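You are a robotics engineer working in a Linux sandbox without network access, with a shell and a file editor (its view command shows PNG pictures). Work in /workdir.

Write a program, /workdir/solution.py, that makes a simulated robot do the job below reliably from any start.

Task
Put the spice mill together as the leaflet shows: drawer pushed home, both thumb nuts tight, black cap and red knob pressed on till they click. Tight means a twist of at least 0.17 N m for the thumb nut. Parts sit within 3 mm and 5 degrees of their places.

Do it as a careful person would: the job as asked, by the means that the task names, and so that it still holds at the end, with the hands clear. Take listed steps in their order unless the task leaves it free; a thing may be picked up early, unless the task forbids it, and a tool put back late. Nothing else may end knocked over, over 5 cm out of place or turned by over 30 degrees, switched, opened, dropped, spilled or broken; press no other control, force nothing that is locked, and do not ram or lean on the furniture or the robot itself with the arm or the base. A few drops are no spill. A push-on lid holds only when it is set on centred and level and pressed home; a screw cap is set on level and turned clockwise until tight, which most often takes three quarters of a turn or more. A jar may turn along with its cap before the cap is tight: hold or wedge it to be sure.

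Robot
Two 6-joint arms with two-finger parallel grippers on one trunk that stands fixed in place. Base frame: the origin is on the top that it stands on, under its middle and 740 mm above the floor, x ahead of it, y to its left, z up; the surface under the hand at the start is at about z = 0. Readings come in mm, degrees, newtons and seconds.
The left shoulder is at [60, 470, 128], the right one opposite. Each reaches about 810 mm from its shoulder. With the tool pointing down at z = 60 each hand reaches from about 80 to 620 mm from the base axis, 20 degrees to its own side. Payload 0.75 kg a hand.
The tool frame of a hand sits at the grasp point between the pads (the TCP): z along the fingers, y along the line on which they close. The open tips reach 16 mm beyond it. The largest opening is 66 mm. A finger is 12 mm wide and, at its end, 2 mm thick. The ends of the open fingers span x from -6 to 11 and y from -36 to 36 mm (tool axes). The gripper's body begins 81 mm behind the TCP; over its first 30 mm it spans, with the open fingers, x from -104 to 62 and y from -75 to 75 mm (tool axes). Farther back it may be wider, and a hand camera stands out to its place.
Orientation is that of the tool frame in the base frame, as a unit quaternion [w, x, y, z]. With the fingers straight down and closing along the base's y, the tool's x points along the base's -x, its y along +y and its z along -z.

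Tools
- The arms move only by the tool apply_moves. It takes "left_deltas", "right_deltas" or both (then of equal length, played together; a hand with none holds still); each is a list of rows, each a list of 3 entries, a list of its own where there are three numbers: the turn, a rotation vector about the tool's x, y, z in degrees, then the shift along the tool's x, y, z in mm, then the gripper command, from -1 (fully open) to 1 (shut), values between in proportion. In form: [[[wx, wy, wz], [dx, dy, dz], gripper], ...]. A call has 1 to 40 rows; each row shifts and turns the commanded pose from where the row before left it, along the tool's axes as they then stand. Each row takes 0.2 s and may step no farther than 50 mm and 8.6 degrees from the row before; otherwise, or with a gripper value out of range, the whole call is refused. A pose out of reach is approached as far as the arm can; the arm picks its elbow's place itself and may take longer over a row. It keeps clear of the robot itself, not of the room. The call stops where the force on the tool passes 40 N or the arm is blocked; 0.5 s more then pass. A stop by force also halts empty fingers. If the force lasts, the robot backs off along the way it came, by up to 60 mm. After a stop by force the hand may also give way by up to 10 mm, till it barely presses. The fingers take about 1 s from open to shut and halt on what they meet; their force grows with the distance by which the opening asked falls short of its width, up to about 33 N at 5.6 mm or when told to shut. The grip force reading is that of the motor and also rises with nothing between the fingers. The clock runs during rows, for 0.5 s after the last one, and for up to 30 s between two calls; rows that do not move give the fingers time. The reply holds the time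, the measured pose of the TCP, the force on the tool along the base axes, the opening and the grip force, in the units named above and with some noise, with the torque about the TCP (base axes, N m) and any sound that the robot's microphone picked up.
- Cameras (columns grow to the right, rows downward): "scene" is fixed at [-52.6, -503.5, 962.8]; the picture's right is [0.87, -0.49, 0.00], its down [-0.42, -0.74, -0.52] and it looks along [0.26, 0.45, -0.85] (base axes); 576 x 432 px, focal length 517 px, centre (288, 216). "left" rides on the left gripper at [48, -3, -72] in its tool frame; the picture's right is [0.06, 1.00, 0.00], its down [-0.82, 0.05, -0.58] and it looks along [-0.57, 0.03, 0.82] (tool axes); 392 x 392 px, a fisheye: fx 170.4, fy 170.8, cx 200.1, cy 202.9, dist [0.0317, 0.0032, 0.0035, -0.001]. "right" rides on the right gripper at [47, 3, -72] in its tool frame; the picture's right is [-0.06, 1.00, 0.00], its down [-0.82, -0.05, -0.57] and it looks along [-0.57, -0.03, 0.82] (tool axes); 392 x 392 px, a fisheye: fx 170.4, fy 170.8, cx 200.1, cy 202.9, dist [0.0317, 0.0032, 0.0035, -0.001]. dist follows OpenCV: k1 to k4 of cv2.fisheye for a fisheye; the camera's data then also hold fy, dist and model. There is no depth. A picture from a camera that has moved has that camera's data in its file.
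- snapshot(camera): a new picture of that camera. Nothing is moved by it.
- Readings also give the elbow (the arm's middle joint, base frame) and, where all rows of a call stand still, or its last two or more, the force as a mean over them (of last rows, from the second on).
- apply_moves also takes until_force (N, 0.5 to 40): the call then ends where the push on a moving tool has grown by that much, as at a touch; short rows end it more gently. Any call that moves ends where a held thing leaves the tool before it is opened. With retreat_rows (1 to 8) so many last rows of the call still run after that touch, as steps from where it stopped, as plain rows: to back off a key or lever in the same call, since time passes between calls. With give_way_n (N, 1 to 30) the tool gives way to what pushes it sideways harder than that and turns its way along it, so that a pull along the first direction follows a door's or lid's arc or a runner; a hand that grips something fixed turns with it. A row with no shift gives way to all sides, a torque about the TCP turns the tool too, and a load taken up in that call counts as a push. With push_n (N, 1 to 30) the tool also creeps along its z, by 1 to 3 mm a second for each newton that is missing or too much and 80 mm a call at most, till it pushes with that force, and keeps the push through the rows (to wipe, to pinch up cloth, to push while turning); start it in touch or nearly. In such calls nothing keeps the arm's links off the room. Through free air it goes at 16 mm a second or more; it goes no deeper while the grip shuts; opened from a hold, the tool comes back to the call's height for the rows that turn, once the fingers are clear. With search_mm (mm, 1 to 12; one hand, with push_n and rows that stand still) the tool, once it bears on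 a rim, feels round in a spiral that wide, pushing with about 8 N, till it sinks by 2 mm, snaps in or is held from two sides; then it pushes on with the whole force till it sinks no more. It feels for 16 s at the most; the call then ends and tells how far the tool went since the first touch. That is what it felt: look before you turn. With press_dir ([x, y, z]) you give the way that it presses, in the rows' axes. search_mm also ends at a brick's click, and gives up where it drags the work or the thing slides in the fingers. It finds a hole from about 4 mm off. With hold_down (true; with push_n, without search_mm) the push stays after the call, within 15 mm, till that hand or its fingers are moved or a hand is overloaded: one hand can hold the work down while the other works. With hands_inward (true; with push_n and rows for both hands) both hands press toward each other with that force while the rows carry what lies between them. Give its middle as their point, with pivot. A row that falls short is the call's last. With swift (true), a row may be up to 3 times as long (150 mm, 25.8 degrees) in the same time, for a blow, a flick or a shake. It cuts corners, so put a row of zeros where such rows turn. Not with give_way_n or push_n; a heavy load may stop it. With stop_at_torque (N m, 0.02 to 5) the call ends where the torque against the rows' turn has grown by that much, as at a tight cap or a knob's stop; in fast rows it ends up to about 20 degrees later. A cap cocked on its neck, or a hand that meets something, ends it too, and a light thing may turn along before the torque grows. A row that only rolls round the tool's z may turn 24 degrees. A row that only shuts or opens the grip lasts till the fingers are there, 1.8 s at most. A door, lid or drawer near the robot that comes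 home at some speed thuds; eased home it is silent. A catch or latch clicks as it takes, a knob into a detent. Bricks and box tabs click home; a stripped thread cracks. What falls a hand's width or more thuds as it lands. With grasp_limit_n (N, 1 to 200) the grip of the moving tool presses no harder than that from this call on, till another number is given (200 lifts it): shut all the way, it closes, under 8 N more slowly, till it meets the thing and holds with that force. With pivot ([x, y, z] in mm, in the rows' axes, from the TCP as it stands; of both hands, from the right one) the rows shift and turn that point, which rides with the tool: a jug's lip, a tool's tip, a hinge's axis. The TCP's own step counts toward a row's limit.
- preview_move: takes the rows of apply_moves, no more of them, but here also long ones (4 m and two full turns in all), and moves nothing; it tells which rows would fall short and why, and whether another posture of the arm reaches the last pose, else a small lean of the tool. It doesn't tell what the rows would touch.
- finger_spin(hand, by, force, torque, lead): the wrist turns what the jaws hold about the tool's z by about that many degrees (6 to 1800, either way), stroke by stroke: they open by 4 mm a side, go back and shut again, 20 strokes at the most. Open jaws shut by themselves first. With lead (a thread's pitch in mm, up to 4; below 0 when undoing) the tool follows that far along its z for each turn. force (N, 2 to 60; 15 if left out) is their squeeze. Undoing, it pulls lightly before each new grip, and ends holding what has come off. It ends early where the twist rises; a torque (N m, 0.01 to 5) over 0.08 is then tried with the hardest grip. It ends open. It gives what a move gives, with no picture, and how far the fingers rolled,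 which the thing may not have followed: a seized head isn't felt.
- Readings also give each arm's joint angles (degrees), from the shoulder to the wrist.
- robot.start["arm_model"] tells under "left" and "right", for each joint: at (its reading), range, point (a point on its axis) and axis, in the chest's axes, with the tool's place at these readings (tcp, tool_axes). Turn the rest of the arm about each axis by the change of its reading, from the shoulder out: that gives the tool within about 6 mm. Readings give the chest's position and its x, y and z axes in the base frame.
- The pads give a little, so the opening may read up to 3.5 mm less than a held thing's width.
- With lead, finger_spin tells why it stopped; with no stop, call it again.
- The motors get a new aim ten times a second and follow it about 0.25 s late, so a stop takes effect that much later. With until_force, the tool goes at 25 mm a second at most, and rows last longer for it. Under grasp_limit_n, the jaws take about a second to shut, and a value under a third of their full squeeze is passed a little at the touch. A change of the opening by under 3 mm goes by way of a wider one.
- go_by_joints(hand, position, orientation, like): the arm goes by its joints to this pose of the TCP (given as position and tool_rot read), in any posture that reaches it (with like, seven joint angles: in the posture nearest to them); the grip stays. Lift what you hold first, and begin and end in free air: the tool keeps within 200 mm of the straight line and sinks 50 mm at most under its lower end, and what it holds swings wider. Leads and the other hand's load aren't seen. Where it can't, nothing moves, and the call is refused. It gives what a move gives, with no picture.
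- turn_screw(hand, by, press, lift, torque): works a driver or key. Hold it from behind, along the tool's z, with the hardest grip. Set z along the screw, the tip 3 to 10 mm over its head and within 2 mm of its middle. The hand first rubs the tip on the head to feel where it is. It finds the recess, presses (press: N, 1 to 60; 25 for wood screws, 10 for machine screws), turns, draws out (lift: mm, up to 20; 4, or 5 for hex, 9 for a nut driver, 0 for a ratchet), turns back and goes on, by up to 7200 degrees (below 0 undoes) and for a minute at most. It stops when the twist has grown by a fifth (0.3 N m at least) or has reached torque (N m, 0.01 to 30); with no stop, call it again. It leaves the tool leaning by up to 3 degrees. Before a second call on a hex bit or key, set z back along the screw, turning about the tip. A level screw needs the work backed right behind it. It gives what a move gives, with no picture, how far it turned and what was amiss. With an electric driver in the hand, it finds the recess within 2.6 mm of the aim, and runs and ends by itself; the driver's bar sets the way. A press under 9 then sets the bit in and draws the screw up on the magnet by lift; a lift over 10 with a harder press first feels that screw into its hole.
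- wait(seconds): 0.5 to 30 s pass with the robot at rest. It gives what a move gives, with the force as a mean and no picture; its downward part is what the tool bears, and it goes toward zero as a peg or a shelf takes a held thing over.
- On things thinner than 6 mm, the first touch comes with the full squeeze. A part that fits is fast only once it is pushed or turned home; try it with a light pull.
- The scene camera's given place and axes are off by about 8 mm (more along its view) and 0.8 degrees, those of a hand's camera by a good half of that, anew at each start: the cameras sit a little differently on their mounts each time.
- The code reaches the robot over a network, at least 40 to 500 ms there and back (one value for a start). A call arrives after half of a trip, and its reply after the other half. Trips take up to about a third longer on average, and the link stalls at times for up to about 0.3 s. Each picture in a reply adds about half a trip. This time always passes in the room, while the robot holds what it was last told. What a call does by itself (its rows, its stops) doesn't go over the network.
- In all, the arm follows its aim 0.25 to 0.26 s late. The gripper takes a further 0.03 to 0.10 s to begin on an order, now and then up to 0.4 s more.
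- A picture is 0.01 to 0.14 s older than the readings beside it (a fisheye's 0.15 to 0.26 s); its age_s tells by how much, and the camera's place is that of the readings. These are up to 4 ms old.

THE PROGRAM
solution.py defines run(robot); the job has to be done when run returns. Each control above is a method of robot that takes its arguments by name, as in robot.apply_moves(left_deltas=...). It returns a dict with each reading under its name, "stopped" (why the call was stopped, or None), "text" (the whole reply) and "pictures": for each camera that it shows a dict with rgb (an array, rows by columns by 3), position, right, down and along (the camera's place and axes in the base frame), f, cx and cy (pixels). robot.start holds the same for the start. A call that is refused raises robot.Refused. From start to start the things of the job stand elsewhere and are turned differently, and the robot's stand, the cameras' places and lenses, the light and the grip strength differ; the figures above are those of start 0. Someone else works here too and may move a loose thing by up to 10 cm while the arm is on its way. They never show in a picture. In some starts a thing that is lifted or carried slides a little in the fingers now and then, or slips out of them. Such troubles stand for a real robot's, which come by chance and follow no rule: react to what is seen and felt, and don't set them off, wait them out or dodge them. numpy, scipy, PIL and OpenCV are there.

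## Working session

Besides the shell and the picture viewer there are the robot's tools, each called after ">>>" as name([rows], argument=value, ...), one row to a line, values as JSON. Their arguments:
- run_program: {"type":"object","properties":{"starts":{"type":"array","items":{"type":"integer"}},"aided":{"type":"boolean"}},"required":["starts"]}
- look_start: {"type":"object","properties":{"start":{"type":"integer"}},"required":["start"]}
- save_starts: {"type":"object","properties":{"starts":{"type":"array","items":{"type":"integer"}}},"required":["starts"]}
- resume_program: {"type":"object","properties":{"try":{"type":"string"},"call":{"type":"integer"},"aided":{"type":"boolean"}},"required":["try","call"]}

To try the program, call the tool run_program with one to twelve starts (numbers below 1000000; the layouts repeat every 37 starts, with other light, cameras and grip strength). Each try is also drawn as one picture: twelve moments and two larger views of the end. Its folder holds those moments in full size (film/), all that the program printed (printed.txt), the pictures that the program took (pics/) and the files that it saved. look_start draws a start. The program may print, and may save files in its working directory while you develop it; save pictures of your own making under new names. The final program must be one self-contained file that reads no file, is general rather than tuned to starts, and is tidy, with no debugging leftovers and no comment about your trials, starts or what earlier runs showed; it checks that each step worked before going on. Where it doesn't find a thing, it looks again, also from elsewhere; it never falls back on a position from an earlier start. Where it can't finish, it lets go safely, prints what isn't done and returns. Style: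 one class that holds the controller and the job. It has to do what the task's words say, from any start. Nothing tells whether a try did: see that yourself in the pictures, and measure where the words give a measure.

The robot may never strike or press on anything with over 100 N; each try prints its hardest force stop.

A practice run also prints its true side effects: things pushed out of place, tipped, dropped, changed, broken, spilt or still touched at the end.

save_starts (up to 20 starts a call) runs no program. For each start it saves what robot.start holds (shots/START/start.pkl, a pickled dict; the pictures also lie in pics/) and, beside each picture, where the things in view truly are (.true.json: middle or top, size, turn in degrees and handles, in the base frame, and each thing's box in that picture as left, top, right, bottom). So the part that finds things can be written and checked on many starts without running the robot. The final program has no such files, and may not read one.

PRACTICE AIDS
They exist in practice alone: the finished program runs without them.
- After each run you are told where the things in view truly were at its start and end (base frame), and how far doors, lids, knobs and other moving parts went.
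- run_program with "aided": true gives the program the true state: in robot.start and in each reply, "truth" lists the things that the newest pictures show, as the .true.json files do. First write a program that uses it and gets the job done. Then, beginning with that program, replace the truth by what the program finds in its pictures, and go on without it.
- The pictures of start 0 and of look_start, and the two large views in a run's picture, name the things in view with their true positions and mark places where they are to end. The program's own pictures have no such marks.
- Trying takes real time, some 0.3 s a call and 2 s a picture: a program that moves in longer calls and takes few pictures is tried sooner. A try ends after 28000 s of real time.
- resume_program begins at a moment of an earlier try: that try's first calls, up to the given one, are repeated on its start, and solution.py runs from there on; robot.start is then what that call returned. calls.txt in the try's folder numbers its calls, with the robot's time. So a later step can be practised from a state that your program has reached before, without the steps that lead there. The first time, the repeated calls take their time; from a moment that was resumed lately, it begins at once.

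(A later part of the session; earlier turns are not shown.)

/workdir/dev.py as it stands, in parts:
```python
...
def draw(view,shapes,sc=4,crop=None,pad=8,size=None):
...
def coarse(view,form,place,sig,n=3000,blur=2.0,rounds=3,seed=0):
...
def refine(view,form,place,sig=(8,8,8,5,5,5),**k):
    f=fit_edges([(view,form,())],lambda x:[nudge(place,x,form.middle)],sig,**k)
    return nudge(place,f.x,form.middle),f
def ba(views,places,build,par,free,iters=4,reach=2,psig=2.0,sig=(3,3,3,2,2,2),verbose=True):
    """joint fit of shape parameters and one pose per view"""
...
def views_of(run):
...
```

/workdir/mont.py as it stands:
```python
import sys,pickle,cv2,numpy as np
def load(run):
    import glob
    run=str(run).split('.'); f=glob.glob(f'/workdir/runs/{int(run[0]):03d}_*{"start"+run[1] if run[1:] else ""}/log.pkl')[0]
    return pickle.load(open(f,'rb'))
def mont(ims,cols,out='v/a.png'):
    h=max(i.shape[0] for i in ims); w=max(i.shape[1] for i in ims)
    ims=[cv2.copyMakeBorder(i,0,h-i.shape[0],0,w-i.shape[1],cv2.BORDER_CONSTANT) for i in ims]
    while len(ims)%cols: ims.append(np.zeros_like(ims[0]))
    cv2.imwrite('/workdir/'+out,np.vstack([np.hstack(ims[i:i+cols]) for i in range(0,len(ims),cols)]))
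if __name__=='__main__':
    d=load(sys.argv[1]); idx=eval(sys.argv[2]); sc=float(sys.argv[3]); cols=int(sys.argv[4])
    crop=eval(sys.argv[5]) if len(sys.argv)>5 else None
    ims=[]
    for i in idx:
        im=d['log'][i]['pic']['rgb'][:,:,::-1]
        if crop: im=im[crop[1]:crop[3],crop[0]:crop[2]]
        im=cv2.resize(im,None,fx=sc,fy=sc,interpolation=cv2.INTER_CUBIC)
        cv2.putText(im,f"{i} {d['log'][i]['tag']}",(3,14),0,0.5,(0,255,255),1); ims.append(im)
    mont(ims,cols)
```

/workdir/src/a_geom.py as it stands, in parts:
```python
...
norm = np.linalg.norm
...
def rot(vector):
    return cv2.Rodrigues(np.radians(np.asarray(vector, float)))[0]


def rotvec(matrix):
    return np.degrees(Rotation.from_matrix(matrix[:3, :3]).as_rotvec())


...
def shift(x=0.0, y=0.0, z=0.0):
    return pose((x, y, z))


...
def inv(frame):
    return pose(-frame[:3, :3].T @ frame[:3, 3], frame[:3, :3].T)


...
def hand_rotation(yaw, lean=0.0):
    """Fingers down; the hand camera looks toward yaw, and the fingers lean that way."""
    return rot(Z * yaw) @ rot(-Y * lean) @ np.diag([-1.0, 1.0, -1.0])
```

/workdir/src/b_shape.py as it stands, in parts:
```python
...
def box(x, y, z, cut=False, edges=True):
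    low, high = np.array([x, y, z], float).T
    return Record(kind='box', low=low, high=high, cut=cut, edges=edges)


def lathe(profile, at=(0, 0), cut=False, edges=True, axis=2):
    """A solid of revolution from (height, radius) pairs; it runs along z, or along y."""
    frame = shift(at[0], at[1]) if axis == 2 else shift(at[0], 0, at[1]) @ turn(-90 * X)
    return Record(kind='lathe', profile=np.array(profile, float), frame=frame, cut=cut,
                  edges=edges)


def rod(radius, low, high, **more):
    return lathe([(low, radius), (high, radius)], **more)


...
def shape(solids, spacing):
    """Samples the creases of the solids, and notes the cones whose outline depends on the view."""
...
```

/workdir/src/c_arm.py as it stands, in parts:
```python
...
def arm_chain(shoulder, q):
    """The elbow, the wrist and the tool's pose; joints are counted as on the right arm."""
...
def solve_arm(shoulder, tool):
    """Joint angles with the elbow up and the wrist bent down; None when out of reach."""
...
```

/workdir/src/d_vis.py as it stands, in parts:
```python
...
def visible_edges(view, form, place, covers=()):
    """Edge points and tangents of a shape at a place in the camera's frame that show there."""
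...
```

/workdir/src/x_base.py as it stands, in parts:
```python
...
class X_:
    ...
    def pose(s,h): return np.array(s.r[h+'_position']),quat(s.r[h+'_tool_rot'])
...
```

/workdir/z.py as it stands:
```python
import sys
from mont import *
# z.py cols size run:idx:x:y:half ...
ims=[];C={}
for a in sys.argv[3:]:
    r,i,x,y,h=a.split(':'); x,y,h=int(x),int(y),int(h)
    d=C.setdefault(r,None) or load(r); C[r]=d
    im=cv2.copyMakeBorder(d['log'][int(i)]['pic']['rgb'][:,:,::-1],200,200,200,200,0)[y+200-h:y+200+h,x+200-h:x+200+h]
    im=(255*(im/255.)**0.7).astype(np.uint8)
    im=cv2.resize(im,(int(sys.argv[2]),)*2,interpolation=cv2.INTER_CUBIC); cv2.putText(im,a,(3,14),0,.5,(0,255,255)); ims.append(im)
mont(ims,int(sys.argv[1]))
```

View /workdir/v/b.png

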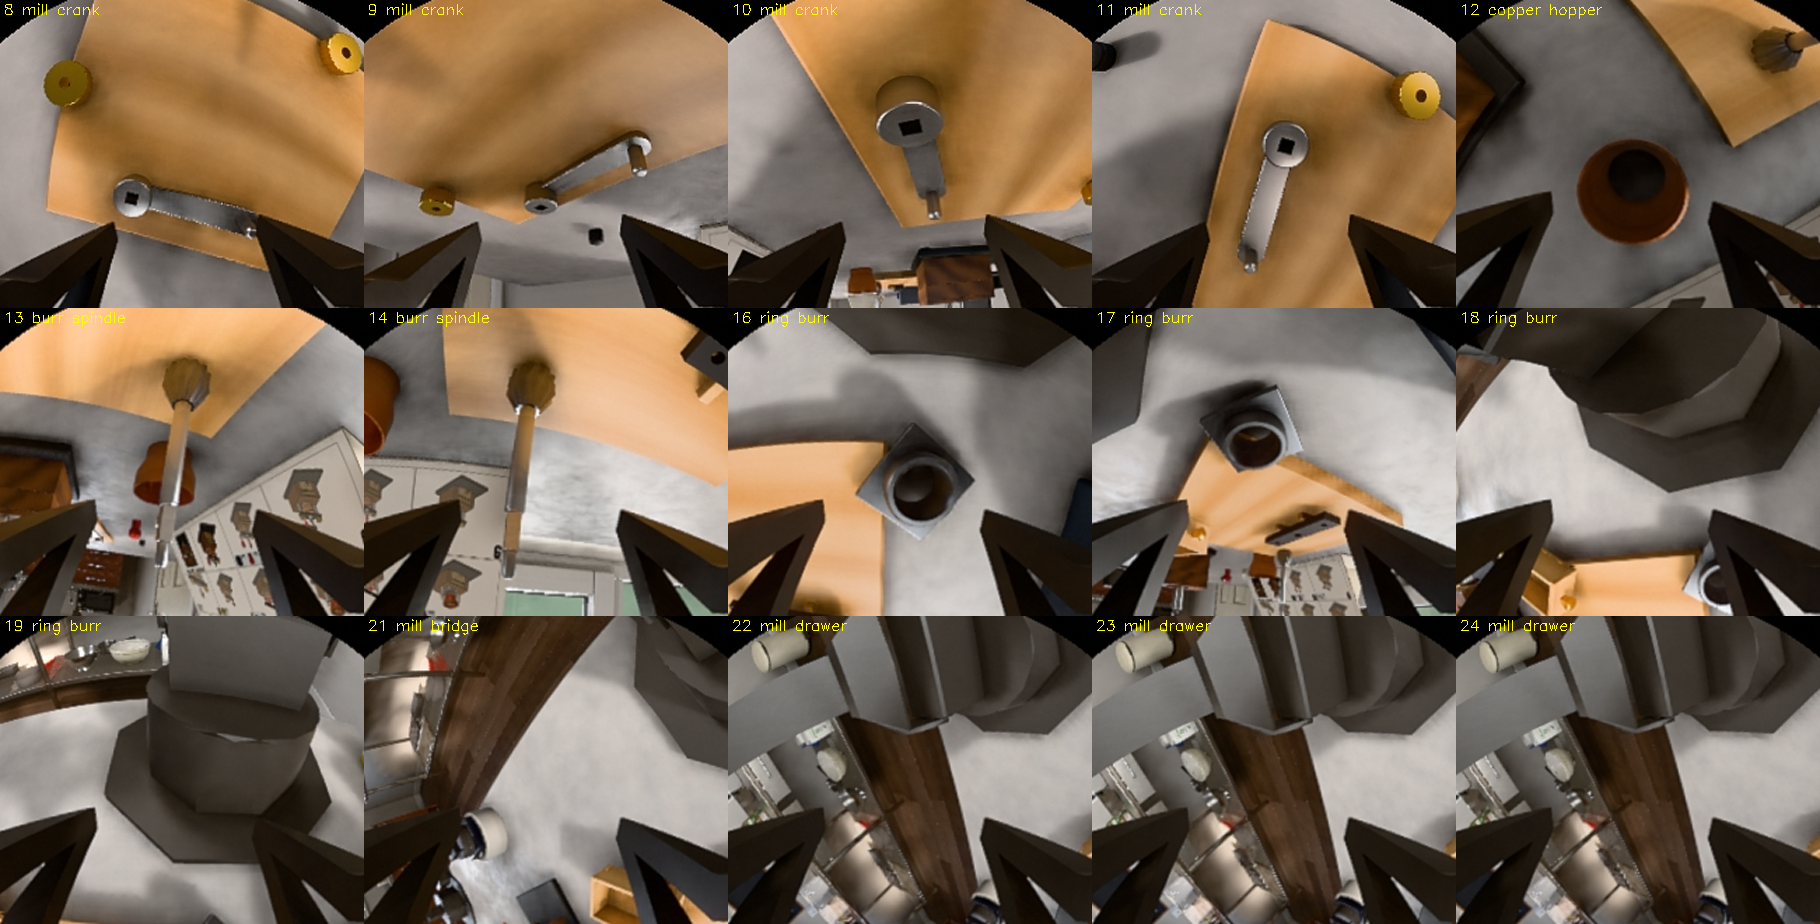

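```bash
cd /workdir; python3 mont.py 7.14 "[15,16,17,18,19,20]" 2.2 3 "(70,20,330,240)"; python3 -c "
from mont import *
d=load(5); print([(i,l['tag']) for i,l in enumerate(d['log'])])
for t in load('7.14')['start']['truth']: print(t)
"
```

```text
[(0, 'leaf'), (1, 'leaf'), (2, 'leaf'), (3, 'leaf'), (4, 'leaf'), (5, 'leaf'), (6, 'mill'), (7, 'mill'), (8, 'mill'), (9, 'mill'), (10, 'mill'), (11, 'mill'), (12, 'mill'), (13, 'millfront'), (14, 'millfront'), (15, 'copper hopper'), (16, 'copper hopper'), (17, 'mill bridge'), (18, 'mill bridge'), (19, 'mill bridge'), (20, 'ring burr'), (21, 'ring burr'), (22, 'ring burr'), (23, 'mill drawer'), (24, 'mill drawer'), (25, 'mill drawer'), (26, 'spindle'), (27, 'spindle'), (28, 'spindle'), (29, 'thumb nut'), (30, 'thumb nut'), (31, 'mill crank'), (32, 'mill crank'), (33, 'mill crank'), (34, 'crank knob'), (35, 'crank knob'), (36, 'spindle cap'), (37, 'spindle cap'), (38, 'spacer collar'), (39, 'spacer collar')]
{'name': 'spice mill body', 'centre': [328.0, -38.0, 74.0], 'size': [140.0, 175.0, 148.0], 'yaw': -106.0, 'tilt': 0, 'foot_top_z': [0.0, 148.0]}
{'name': 'mill drawer', 'centre': [143.0, 254.0, 28.0], 'size': [59.0, 111.0, 36.0], 'yaw': 71.0, 'tilt': 10, 'foot_top_z': [0.0, 57.0]}
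{'name': 'ring burr', 'centre': [459.0, 296.0, 13.0], 'size': [48.0, 48.0, 26.0], 'yaw': 43.0, 'tilt': 0, 'foot_top_z': [0.0, 26.0]}
{'name': 'burr spindle', 'centre': [366.0, 222.0, 67.0], 'size': [26.0, 26.0, 121.0], 'yaw': -99.0, 'tilt': 0, 'foot_top_z': [6.0, 127.0]}
{'name': 'copper hopper', 'centre': [294.0, 101.0, 23.0], 'size': [58.0, 58.0, 46.0], 'yaw': 105.0, 'tilt': 0, 'foot_top_z': [0.0, 46.0]}
{'name': 'mill bridge', 'centre': [324.0, 342.0, 29.0], 'size': [108.0, 22.0, 8.0], 'yaw': -99.0, 'tilt': 0, 'foot_top_z': [25.0, 33.0]}
{'name': 'spacer collar', 'centre': [424.0, -389.0, 9.0], 'size': [18.0, 18.0, 18.0], 'yaw': 13.0, 'tilt': 0, 'foot_top_z': [0.0, 18.0]}
{'name': 'mill crank', 'centre': [144.0, -75.0, 11.0], 'size': [90.0, 21.0, 21.0], 'yaw': -166.0, 'tilt': 0, 'foot_top_z': [0.0, 21.0]}
{'name': 'thumb nut', 'centre': [378.0, -302.0, 12.0], 'size': [25.0, 25.0, 14.0], 'yaw': -43.0, 'tilt': 64, 'foot_top_z': [-6.0, 29.0]}
{'name': 'thumb nut', 'centre': [429.0, -316.0, 7.0], 'size': [25.0, 25.0, 14.0], 'yaw': 20.0, 'tilt': 0, 'foot_top_z': [0.0, 14.0]}
{'name': 'spindle cap', 'centre': [324.0, -234.0, 18.0], 'size': [16.0, 16.0, 16.0], 'yaw': -144.0, 'tilt': 0, 'foot_top_z': [10.0, 26.0]}
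{'name': 'crank knob', 'centre': [154.0, -183.0, 18.0], 'size': [25.0, 24.0, 36.0], 'yaw': 103.0, 'tilt': 0, 'foot_top_z': [0.0, 36.0]}
{'name': 'mill crank board', 'centre': [292.0, -260.0, 5.0], 'size': [200.0, 160.0, 10.0], 'yaw': -91.0, 'tilt': 0, 'foot_top_z': [0.0, 10.0]}
{'name': 'spice mill leaflet', 'centre': [556.0, 34.0, 133.0], 'size': [420.0, 193.0, 265.0], 'yaw': -91.0, 'tilt': 0, 'foot_top_z': [0.0, 265.0]}
{'name': 'mill works board', 'centre': [302.0, 302.0, 12.0], 'size': [240.0, 230.0, 24.0], 'yaw': -99.0, 'tilt': 0, 'foot_top_z': [0.0, 25.0]}
```

View /workdir/v/a.png

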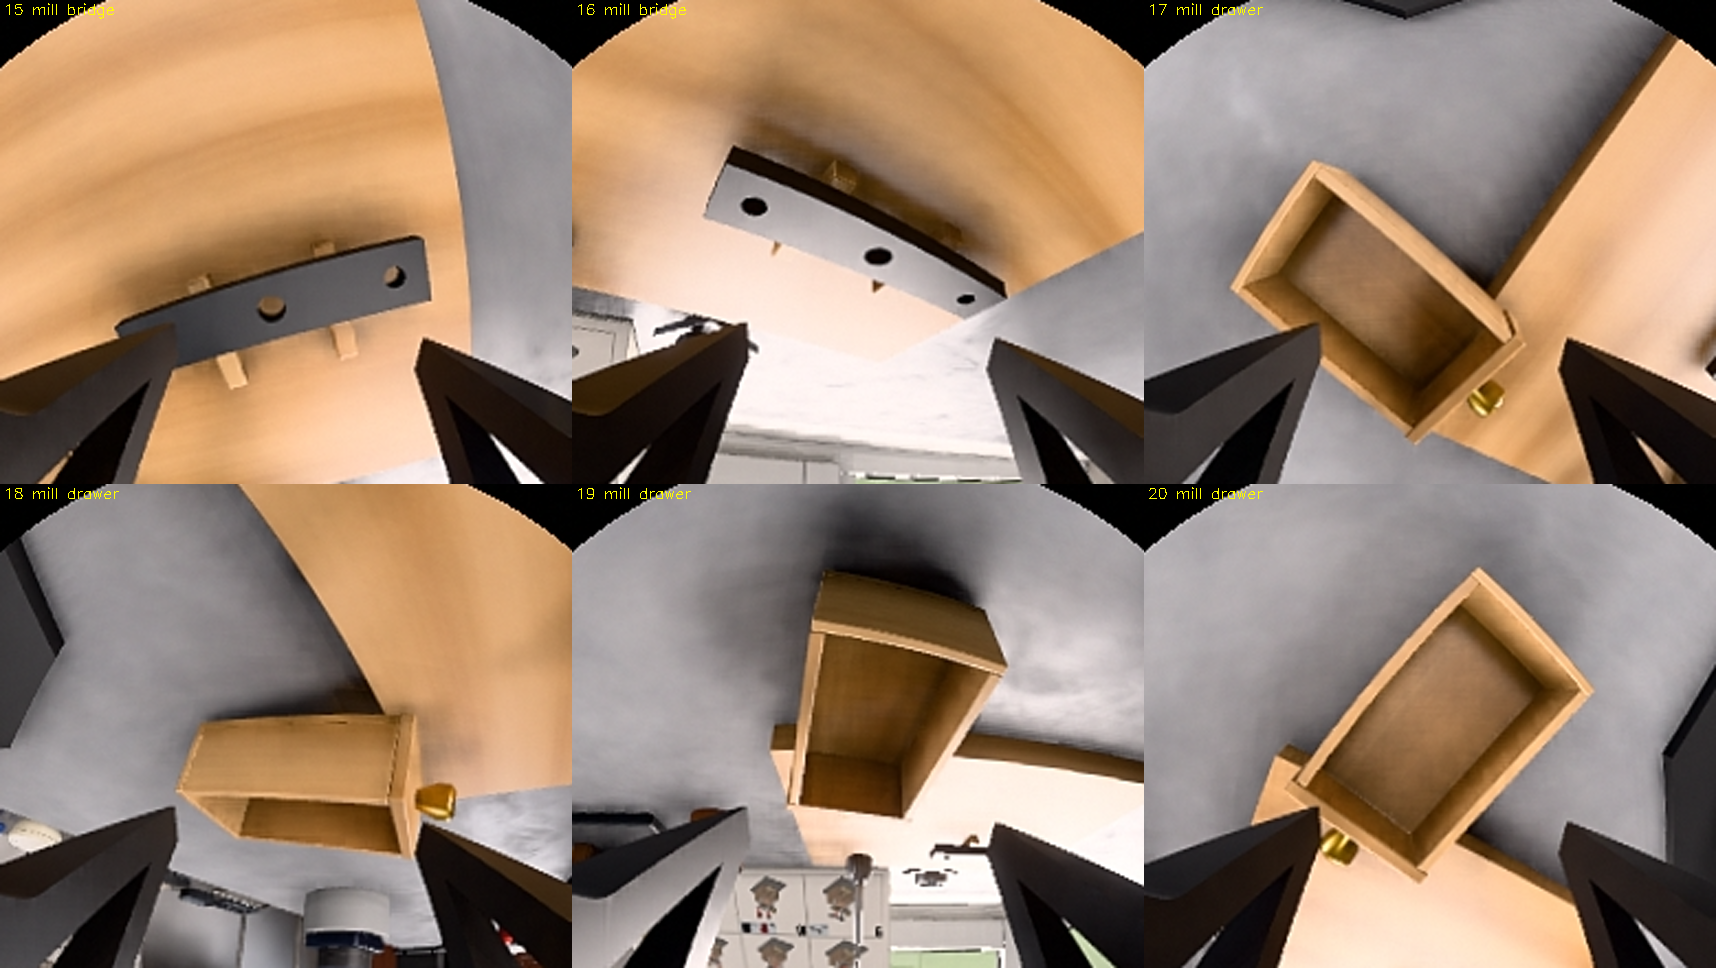

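```bash
cd /workdir; cat > p1.py <<'E'
from dev import *
S=2.03
def R_(p): return Record(**p)
M={}
def model(name,par,fixed=()):
    def d(f): M[name]=(lambda p:f(R_(p)),par,fixed); return f
    return d
@model('thumb nut',dict(r=12.3,rb=7,zb=5,h=14,hole=3),('h',))
def _(p): return shape([rod(p.rb,0,p.zb),rod(p.r,p.zb,p.h),rod(p.hole,0,p.h,cut=True)],S)
@model('spacer collar',dict(r=9,h=18,hole=4.5),('r',))
def _(p): return shape([rod(p.r,0,p.h),rod(p.hole,0,p.h,cut=True)],S)
@model('spindle cap',dict(r=8,z=12,h=16,rt=6),('r',))
def _(p): return shape([lathe([(0,p.r),(p.z,p.r),(p.h,p.rt)])],S)
@model('crank knob',dict(r0=8,z0=16,r0b=8,z1=22,r1=12,z2=30,r2=12.3,h=36,rt=7),('h',))
def _(p): return shape([lathe([(0,p.r0),(p.z0,p.r0b),(p.z1,p.r1),(p.z2,p.r2),(p.h,p.rt)])],S)
@model('copper hopper',dict(r0=22,z0=14,z1=32,r1=28,h=46,r=29,i0=20,i1=27.5),('r',))
def _(p): return shape([lathe([(0,p.r0),(p.z0,p.r0),(p.z1,p.r1),(p.h,p.r)]),lathe([(0,p.i0),(p.z0,p.i0),(p.z1,p.r1-1.5),(p.h,p.i1)],cut=True)],S*1.5)
@model('ring burr',dict(a=24,z0=8,z1=14,h=26,r=19,ri=15,rs=17),('a','h','rs'))
def _(p): return shape([rod(p.rs,0,p.z0),box((-p.a,p.a),(-p.a,p.a),(p.z0,p.z1)),rod(p.r,p.z1,p.h),rod(p.ri,0,p.h,cut=True)],S*1.5)
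@model('mill bridge',dict(a=54,b=11,h=8,r0=4.7,r1=3.8,d=42),('a',))
def _(p): return shape([box((-p.a,p.a),(-p.b,p.b),(0,p.h)),rod(p.r0,0,p.h,cut=True),rod(p.r1,0,p.h,cut=True,at=(p.d,0)),rod(p.r1,0,p.h,cut=True,at=(-p.d,0))],S*1.5)
@model('mill crank',dict(r=10.5,hh=10,w=7,z0=0,z1=5,L=72,pr=3,h=21,s=3.3,re=7),('r','z0'))
def _(p): return shape([rod(p.r,0,p.hh),box((0,p.L),(-p.w,p.w),(p.z0,p.z1)),rod(p.re,p.z0,p.z1,at=(p.L,0)),rod(p.pr,p.z1,p.h,at=(p.L,0)),box((-p.s,p.s),(-p.s,p.s),(0,p.hh),cut=True)],S)
@model('burr spindle',dict(z0=11,r0=11,z1=17,r1=13,z2=36,r2=7,r=4,z3=95,s=3,z4=110,rp=2.5,h=121),('h',))
def _(p): return shape([lathe([(p.z0,p.r0),(p.z1,p.r1),(p.z2,p.r2)]),rod(p.r,p.z2,p.z3),box((-p.s,p.s),(-p.s,p.s),(p.z3,p.z4)),rod(p.rp,p.z4,p.h)],S)
@model('mill drawer',dict(a=27,af=29.5,yb=55.5,yf=-39.5,t=5,h=34,hf=36,w=3,wb=3,fl=3,kz=18,k0=4,k1=7,ky=-52,ke=-55.5,k2=5),('af','yb'))
def _(p): return shape([box((-p.a,p.a),(p.yf+p.t,p.yb),(0,p.h)),box((-p.af,p.af),(p.yf,p.yf+p.t),(0,p.hf)),box((-p.a+p.w,p.a-p.w),(p.yf+p.t,p.yb-p.wb),(p.fl,p.h),cut=True),lathe([(p.ke,p.k2),(p.ky,p.k1),(p.yf,p.k0)],at=(0,p.kz),axis=1)],S*1.7)
if __name__=='__main__':
    D={r:views_of(r) for r in('5','7.14','7.28')}
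    ims=[];out={}
    for name in (sys.argv[1:] or M):
        build,par,fixed=M[name]; form=build(par); views=[];pl=[]
        for r,(d,vs) in D.items():
            for v in vs:
                if v.tag not in(name,name.split()[-1]): continue
                best=None
                for t in d['start']['truth']:
                    if t['name']!=name or t['tilt']>20: continue
                    P=pose(np.array(t['centre']),rot(Z*t['yaw']))@shift(*-(form.middle if name!='burr spindle' else Z*60.5))
                    p=inv(v.cam)@P
                    if len(visible_edges(v,form,p)[0])<25 or norm(p[:3,3])>260: continue
                    Rc=inv(v.cam)[:3,:3]
                    for seed in range(3):
                        q=coarse(v,form,p,(9,9,6,*[2+t['tilt']*.5]*3),blur=2,seed=seed); q,f=refine(v,form,q,(8,8,8,3,3,3))
                        if best is None or f.score>best[0]: best=(f.score,q)
                if best and best[0]>.3: views.append(v);pl.append(best[1]); print(r,round(best[0],2),end='; ')
        print(name); free=[k for k in par if k not in fixed]
        for r in (4,3,2,1.5): par,pl=ba(views,pl,build,par,free,reach=r,psig=2,verbose=r==1.5)
        form=build(par); out[name]=par
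        o=np.argsort([-refine(v,form,p)[1].score for v,p in zip(views,pl)])[:int(12/max(1,len(sys.argv[1:])))]
        ims+=[draw(views[i],[(form,pl[i])],size=440) for i in o]
    mont(ims,4)
E
time python3 p1.py "thumb nut" "spacer collar" "spindle cap" "crank knob"
```

```text
5 0.5; 5 0.62; 7.14 0.5; 7.14 0.57; 7.28 0.46; 7.28 0.49; thumb nut
rms 0.28 r=12.29(0.07) rb=7.06(0.28) zb=5.01(0.15) hole=2.97(0.07)
5 0.47; 5 0.45; 7.14 0.53; 7.14 0.56; 7.28 0.51; 7.28 0.57; spacer collar
rms 0.25 h=17.12(0.18) hole=4.34(0.05)
5 0.38; 5 0.53; 7.14 0.37; 7.14 0.5; 7.28 0.47; 7.28 0.33; spindle cap
rms 0.24 z=13.87(0.16) h=14.06(1.00) rt=7.63(1.00)
5 0.49; 5 0.39; 7.14 0.48; 7.14 0.37; 7.28 0.4; 7.28 0.4; crank knob
rms 0.25 r0=9.00(0.09) z0=16.01(0.61) r0b=9.07(0.11) z1=21.11(0.39) r1=12.06(0.11) z2=30.34(0.12) r2=12.68(0.07) rt=8.00(0.08)
real	0m12.005s
user	0m10.913s
sys	0m1.392s
```

View /workdir/v/a.png

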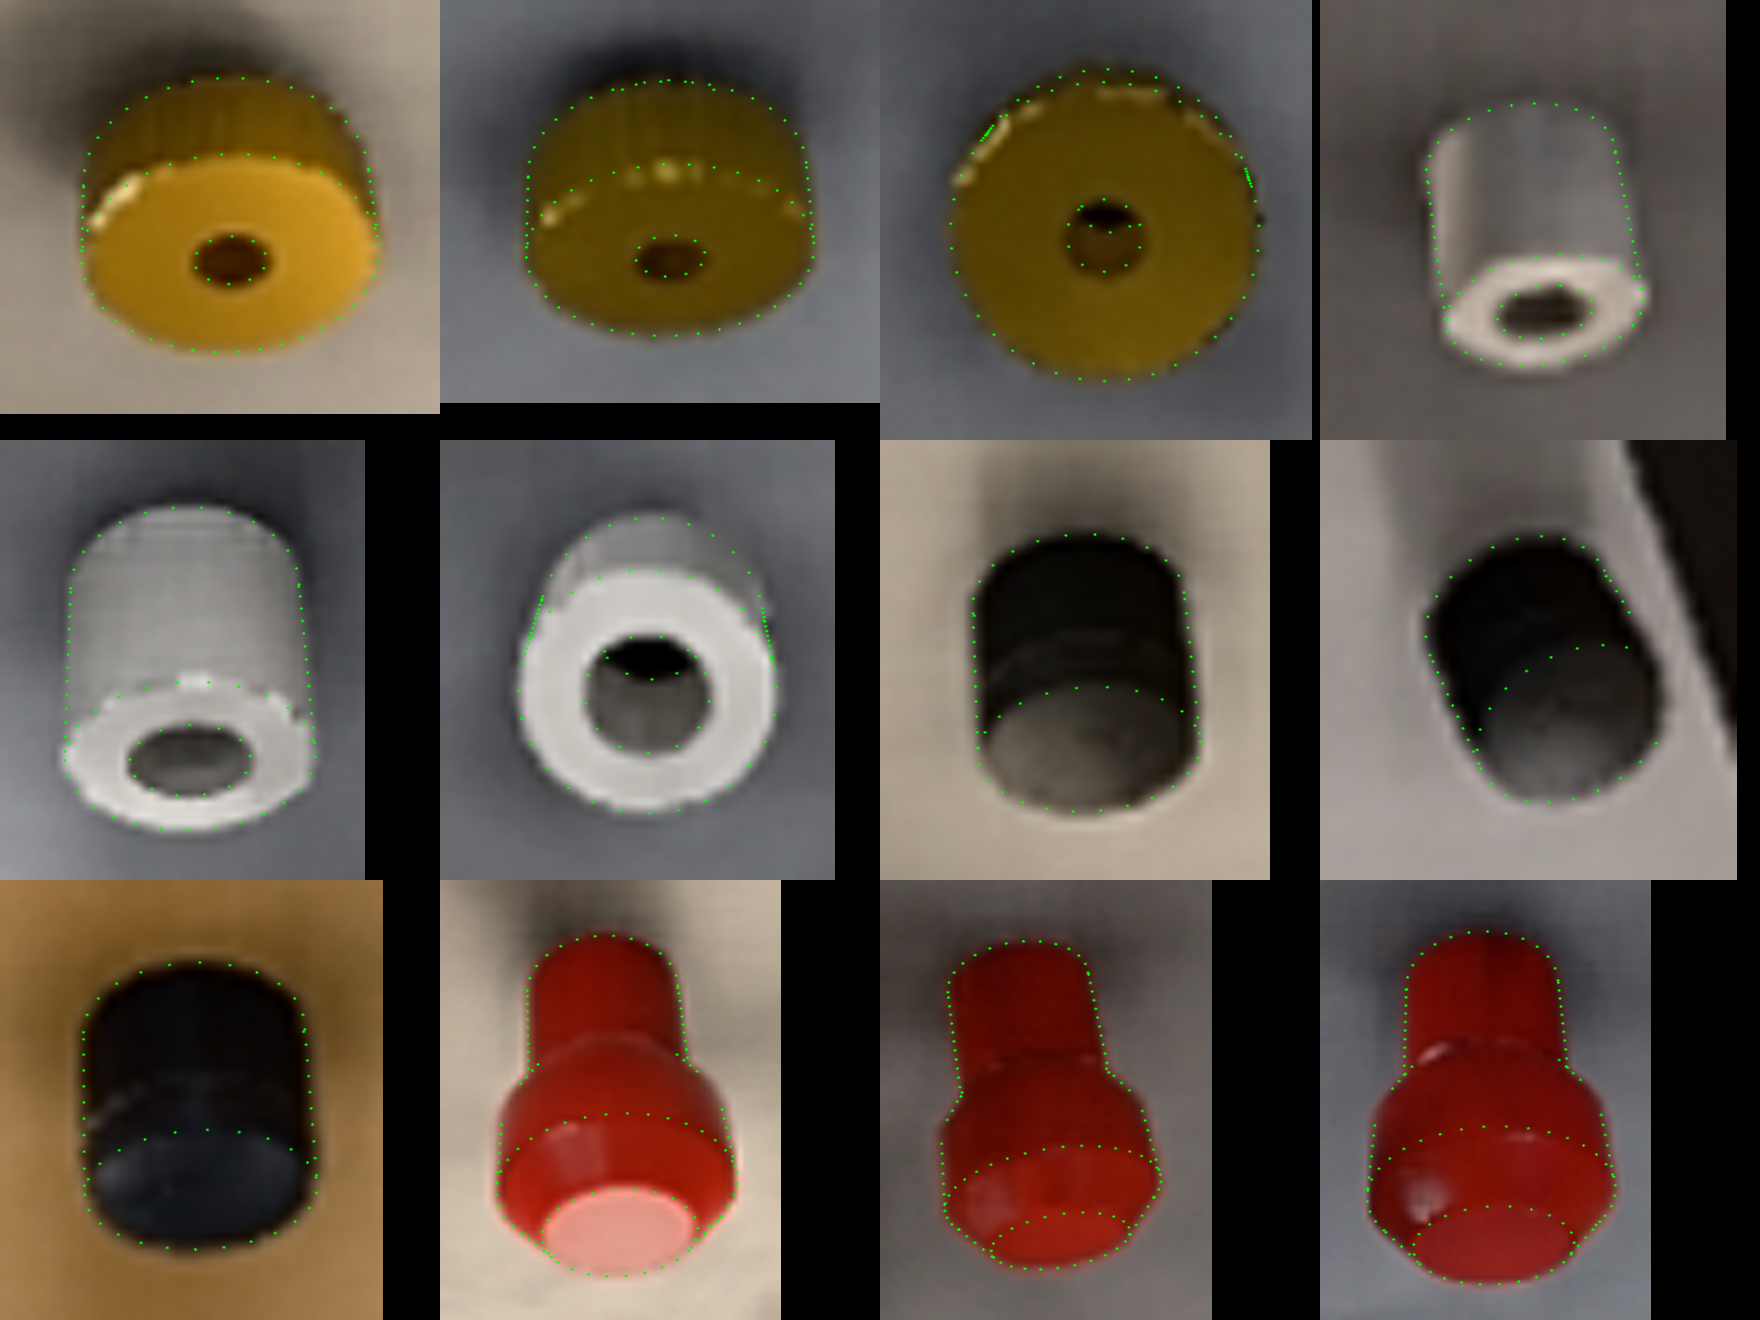

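```bash
cd /workdir; time python3 p1.py "copper hopper" "ring burr" "mill bridge"; cp v/a.png v/b.png; python3 p1.py "mill crank" "burr spindle" "mill drawer"
```

```text
5 0.4; 5 0.33; 7.14 0.44; 7.28 0.4; copper hopper
rms 0.46 r0=22.46(0.13) z0=10.54(0.63) z1=27.09(0.63) r1=28.34(0.15) h=44.83(0.28) i0=20.22(0.11) i1=28.86(0.05)
5 0.38; 5 0.37; 5 0.37; 7.14 0.38; 7.14 0.33; 7.14 0.32; 7.28 0.35; 7.28 0.39; 7.28 0.45; 7.28 0.35; ring burr
rms 0.41 z0=13.91(0.11) z1=13.85(0.10) r=18.54(0.03) ri=14.94(0.04)
5 0.53; 5 0.48; 5 0.52; 7.14 0.7; 7.14 0.65; mill bridge
rms 0.27 b=10.93(0.04) h=7.52(0.11) r0=4.32(0.07) r1=3.35(0.05) d=42.15(0.09)
5 0.3; 5 0.33; 5 0.31; 7.28 0.37; 7.28 0.32; mill crank
rms 0.43 hh=15.66(0.33) w=7.38(0.04) z1=4.74(0.22) L=68.67(0.28) pr=3.63(0.09) h=19.98(0.40) s=3.20(0.06) re=5.90(0.13)
7.14 0.33; 7.14 0.38; 7.28 0.34; 7.28 0.36; burr spindle
rms 0.31 z0=8.35(0.57) r0=13.08(0.11) z1=21.20(0.54) r1=13.14(0.11) z2=36.65(0.41) r2=6.05(0.08) r=4.17(0.03) z3=95.27(0.24) s=3.07(0.05) z4=110.65(0.17) rp=2.60(0.06)
5 0.33; 7.14 0.33; 7.14 0.36; 7.14 0.44; 7.14 0.39; mill drawer
rms 0.31 a=27.70(0.08) yf=-37.70(0.26) t=4.50(0.09) h=35.48(0.17) hf=35.45(0.22) w=3.89(0.05) wb=3.64(0.08) fl=3.68(0.25) kz=18.65(0.26) k0=3.10(0.36) k1=7.46(0.21) ky=-52.35(0.35) ke=-54.28(0.59) k2=3.75(0.91)
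real	0m14.363s
user	0m13.669s
sys	0m1.086s
```

View /workdir/v/b.png

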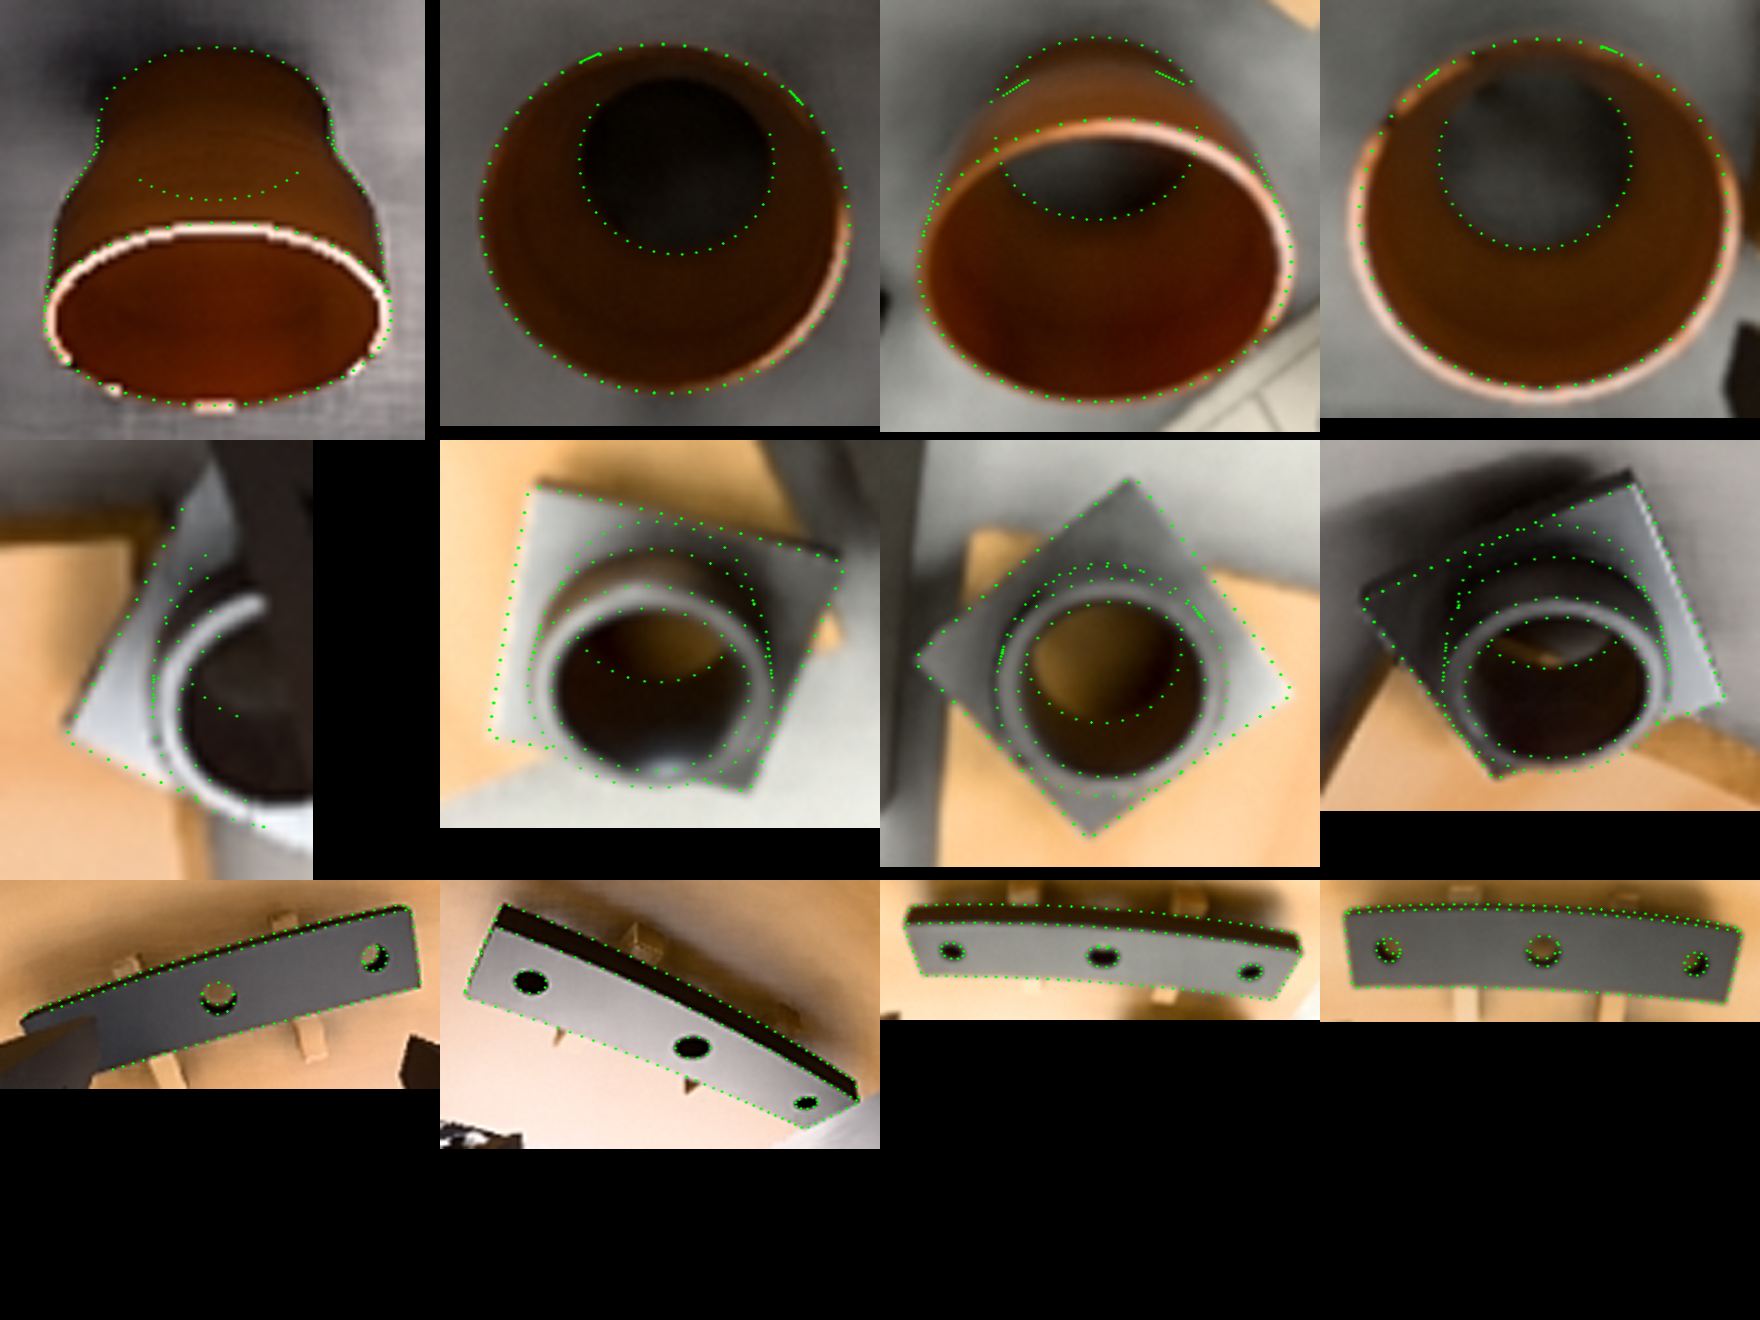

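View /workdir/v/a.png

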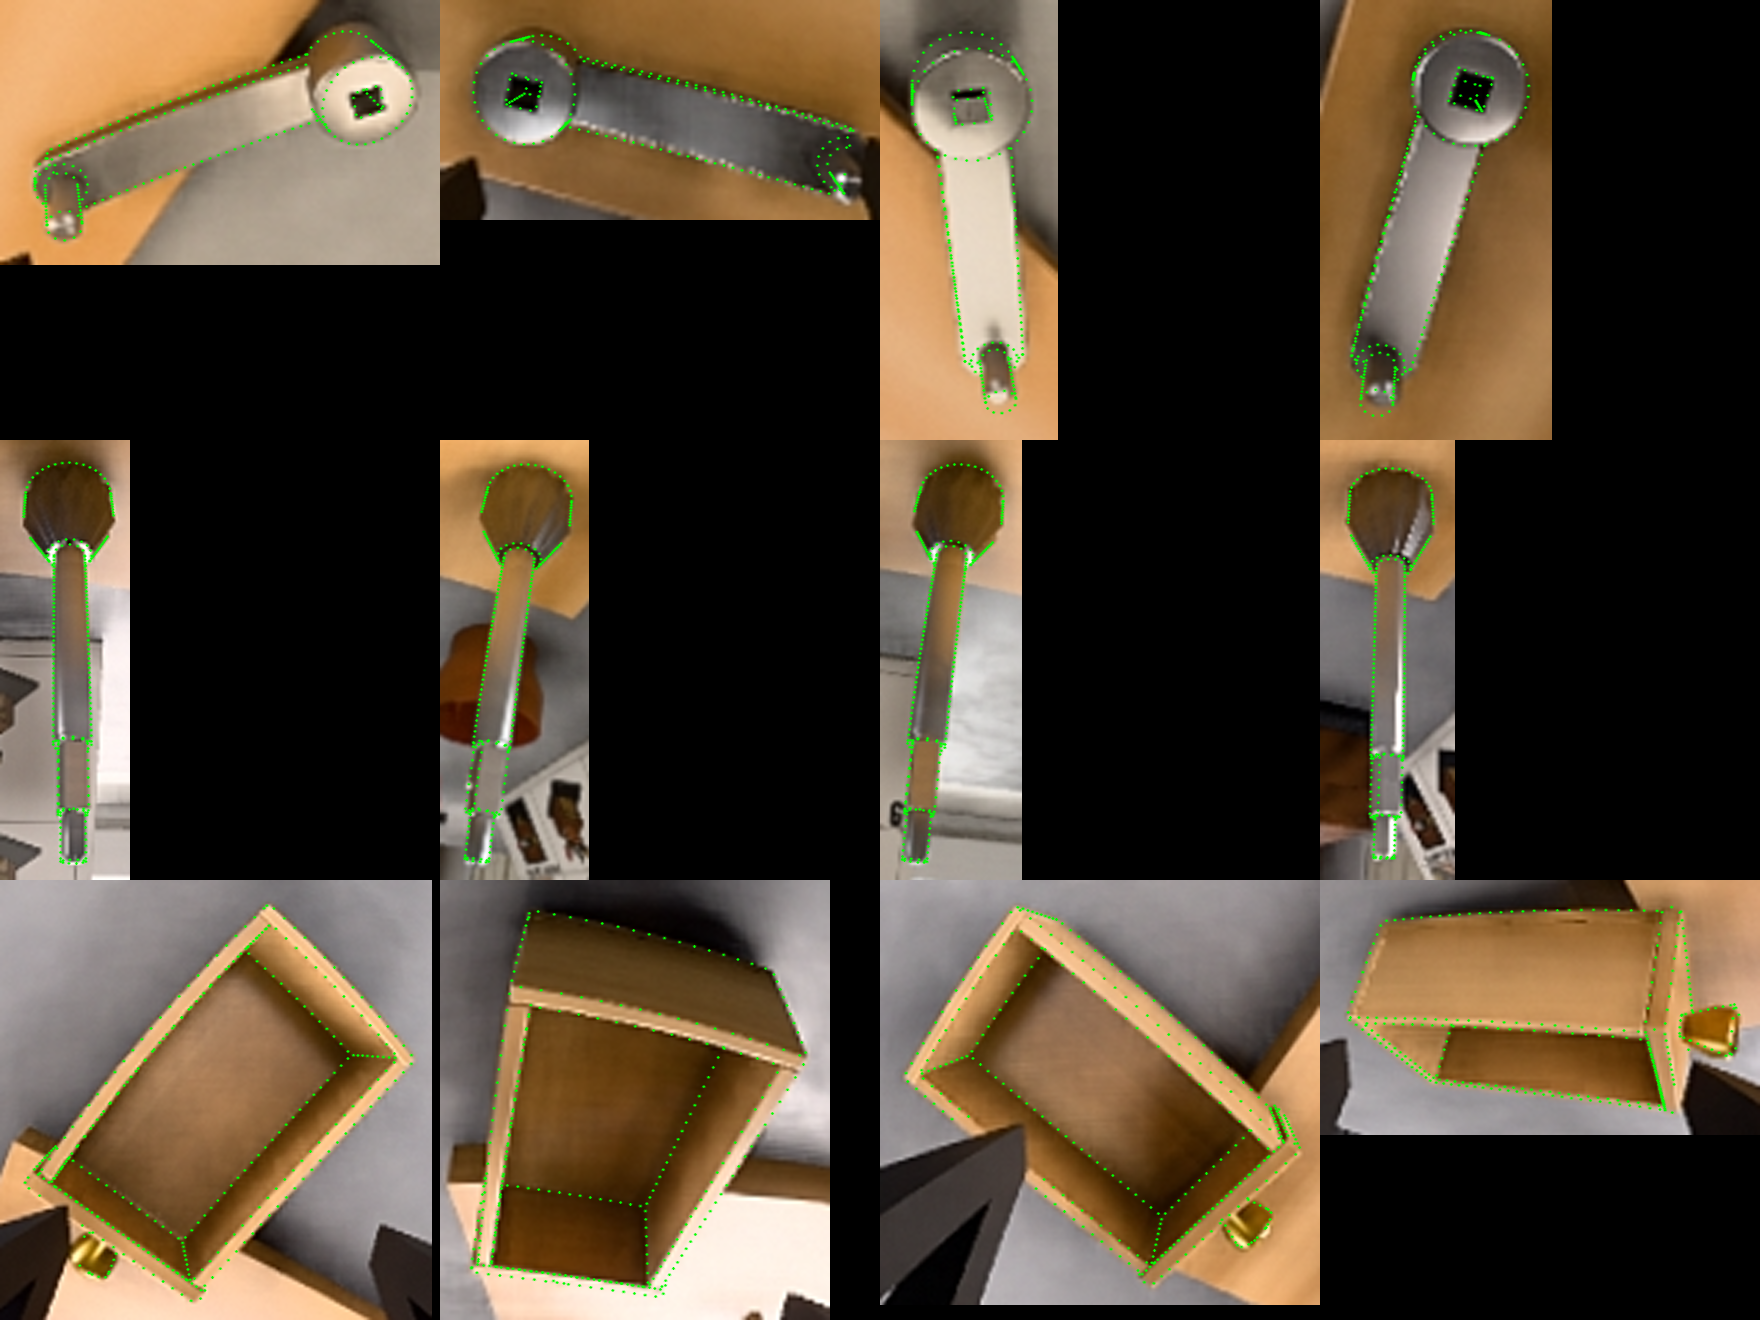

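```bash
cd /workdir
cat > src/x_log.py <<'E'


import time,pickle
class Logger:
    def __init__(s,robot):
        s.r=robot; s.start=robot.start; s.Refused=robot.Refused; s.calls=[]; s.log=[]; s.last=robot.start; s.tag=''; s.notes=[]; s.truth=robot.start.get('truth')
    def __getattr__(s,name):
        def call(**kw):
            t=time.time(); r=getattr(s.r,name)(**kw)
            lean={k:v for k,v in r.items() if k not in('pictures','truth')}
            s.calls.append((name,kw,lean,time.time()-t,s.tag))
            if name=='snapshot':
                s.log.append(dict(cam=kw['camera'],tag=s.tag,pic=r['pictures'][kw['camera']],truth=r.get('truth'),read={k:v for k,v in s.last.items() if k not in('pictures','truth')},call=len(s.calls)))
                s.truth=r.get('truth')
            elif 't' in r: s.last=r
            return r
        return call
    def save(s): pickle.dump(dict(log=s.log,calls=s.calls,start=dict(s.start),notes=s.notes),open('log.pkl','wb'))
E
cat > src/x4.py <<'E'
SH={'left':np.array([60,470,128.]),'right':np.array([60,-470,128.])}
def tool_of(read,h):
    r=read[h+'_tool_rot']; return pose(read[h+'_position'],Rotation.from_quat([*r[1:],r[0]]).as_matrix())
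def run(robot):
    lg=Logger(robot); st=robot.start
    aim={h:solve_arm(SH[h],pose(st[h+'_position'],hand_rotation(0))) for h in SH}
    def go(qs,n=1,still=0,tag='',**kw):
        while 1:
            rows={}
            for h in SH:
                P=[arm_chain(SH[h],aim[h]+(qs[h]-aim[h])*k/n)[2] for k in range(n+1)]; rows[h]=[inv(a)@b for a,b in zip(P,P[1:])]
            if all(norm(d[:3,3])<48 and norm(rotvec(d))<8.4 for h in SH for d in rows[h]): break
            n+=1
        r=lg.apply_moves(**{h+'_deltas':[[rotvec(d).tolist(),d[:3,3].tolist(),-1] for d in rows[h]]+[[[0,0,0],[0,0,0],-1]]*still for h in SH},**kw)
        for h in SH: aim[h]=qs[h].copy()
        lg.notes.append((tag,r['t'],{h:(aim[h].copy(),solve_arm(SH[h],tool_of(r,h)),r[h+'_wrist_force'],r[h+'_wrist_torque']) for h in SH},r['stopped']))
    try:
        for pi,(x,y,z,yaw,lean) in enumerate([(330,330,260,-20,0),(300,110,260,-50,25)]):
            q0={h:solve_arm(SH[h],pose((x,y*s,z),hand_rotation(yaw*s,lean))) for h,s in(('left',1),('right',-1))}
            go(q0,tag='arrive')
            for k in range(2): go(q0,still=5,tag='wait')
            for a in [.25,.5,.75,1,1.25,1.5,1.25,1,.75,.5,.25,0,-.25,-.5,-.75,-.5,-.25,0,.25,.5,.75,1]:
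                go({h:q0[h]+a for h in SH},tag='step')
            for a,n in [(-1,1),(1,1),(-1,4),(1,4),(-3,1),(3,2),(-3,8),(3,8)]:
                go({h:q0[h]+a for h in SH},n=n,tag='jump%d'%n); go({h:q0[h]+a for h in SH},still=3,tag='wait')
        for h in SH:
            T=arm_chain(SH[h],q0[h])[2]; qq=Rotation.from_matrix(T[:3,:3]).as_quat()
            r=lg.go_by_joints(hand=h,position=T[:3,3].tolist(),orientation=[qq[3],*qq[:3]]); aim[h]=q0[h].copy(); print(r['t'],r['text'][:300])
        go(q0,tag='byjoints')
        for a in (2,-2): go({h:q0[h]+a for h in SH},n=4,tag='after')
        print(lg.preview_move(left_deltas=[[[0,0,0],[0,0,1],-1]])['text'])
        print(lg.preview_move(left_deltas=[[[0,0,0],[0,0,900],-1]])['text'])
    finally: lg.save()
E
cat src/a_geom.py src/c_arm.py src/x_log.py src/x4.py > solution.py
```

```text
(no output)
```

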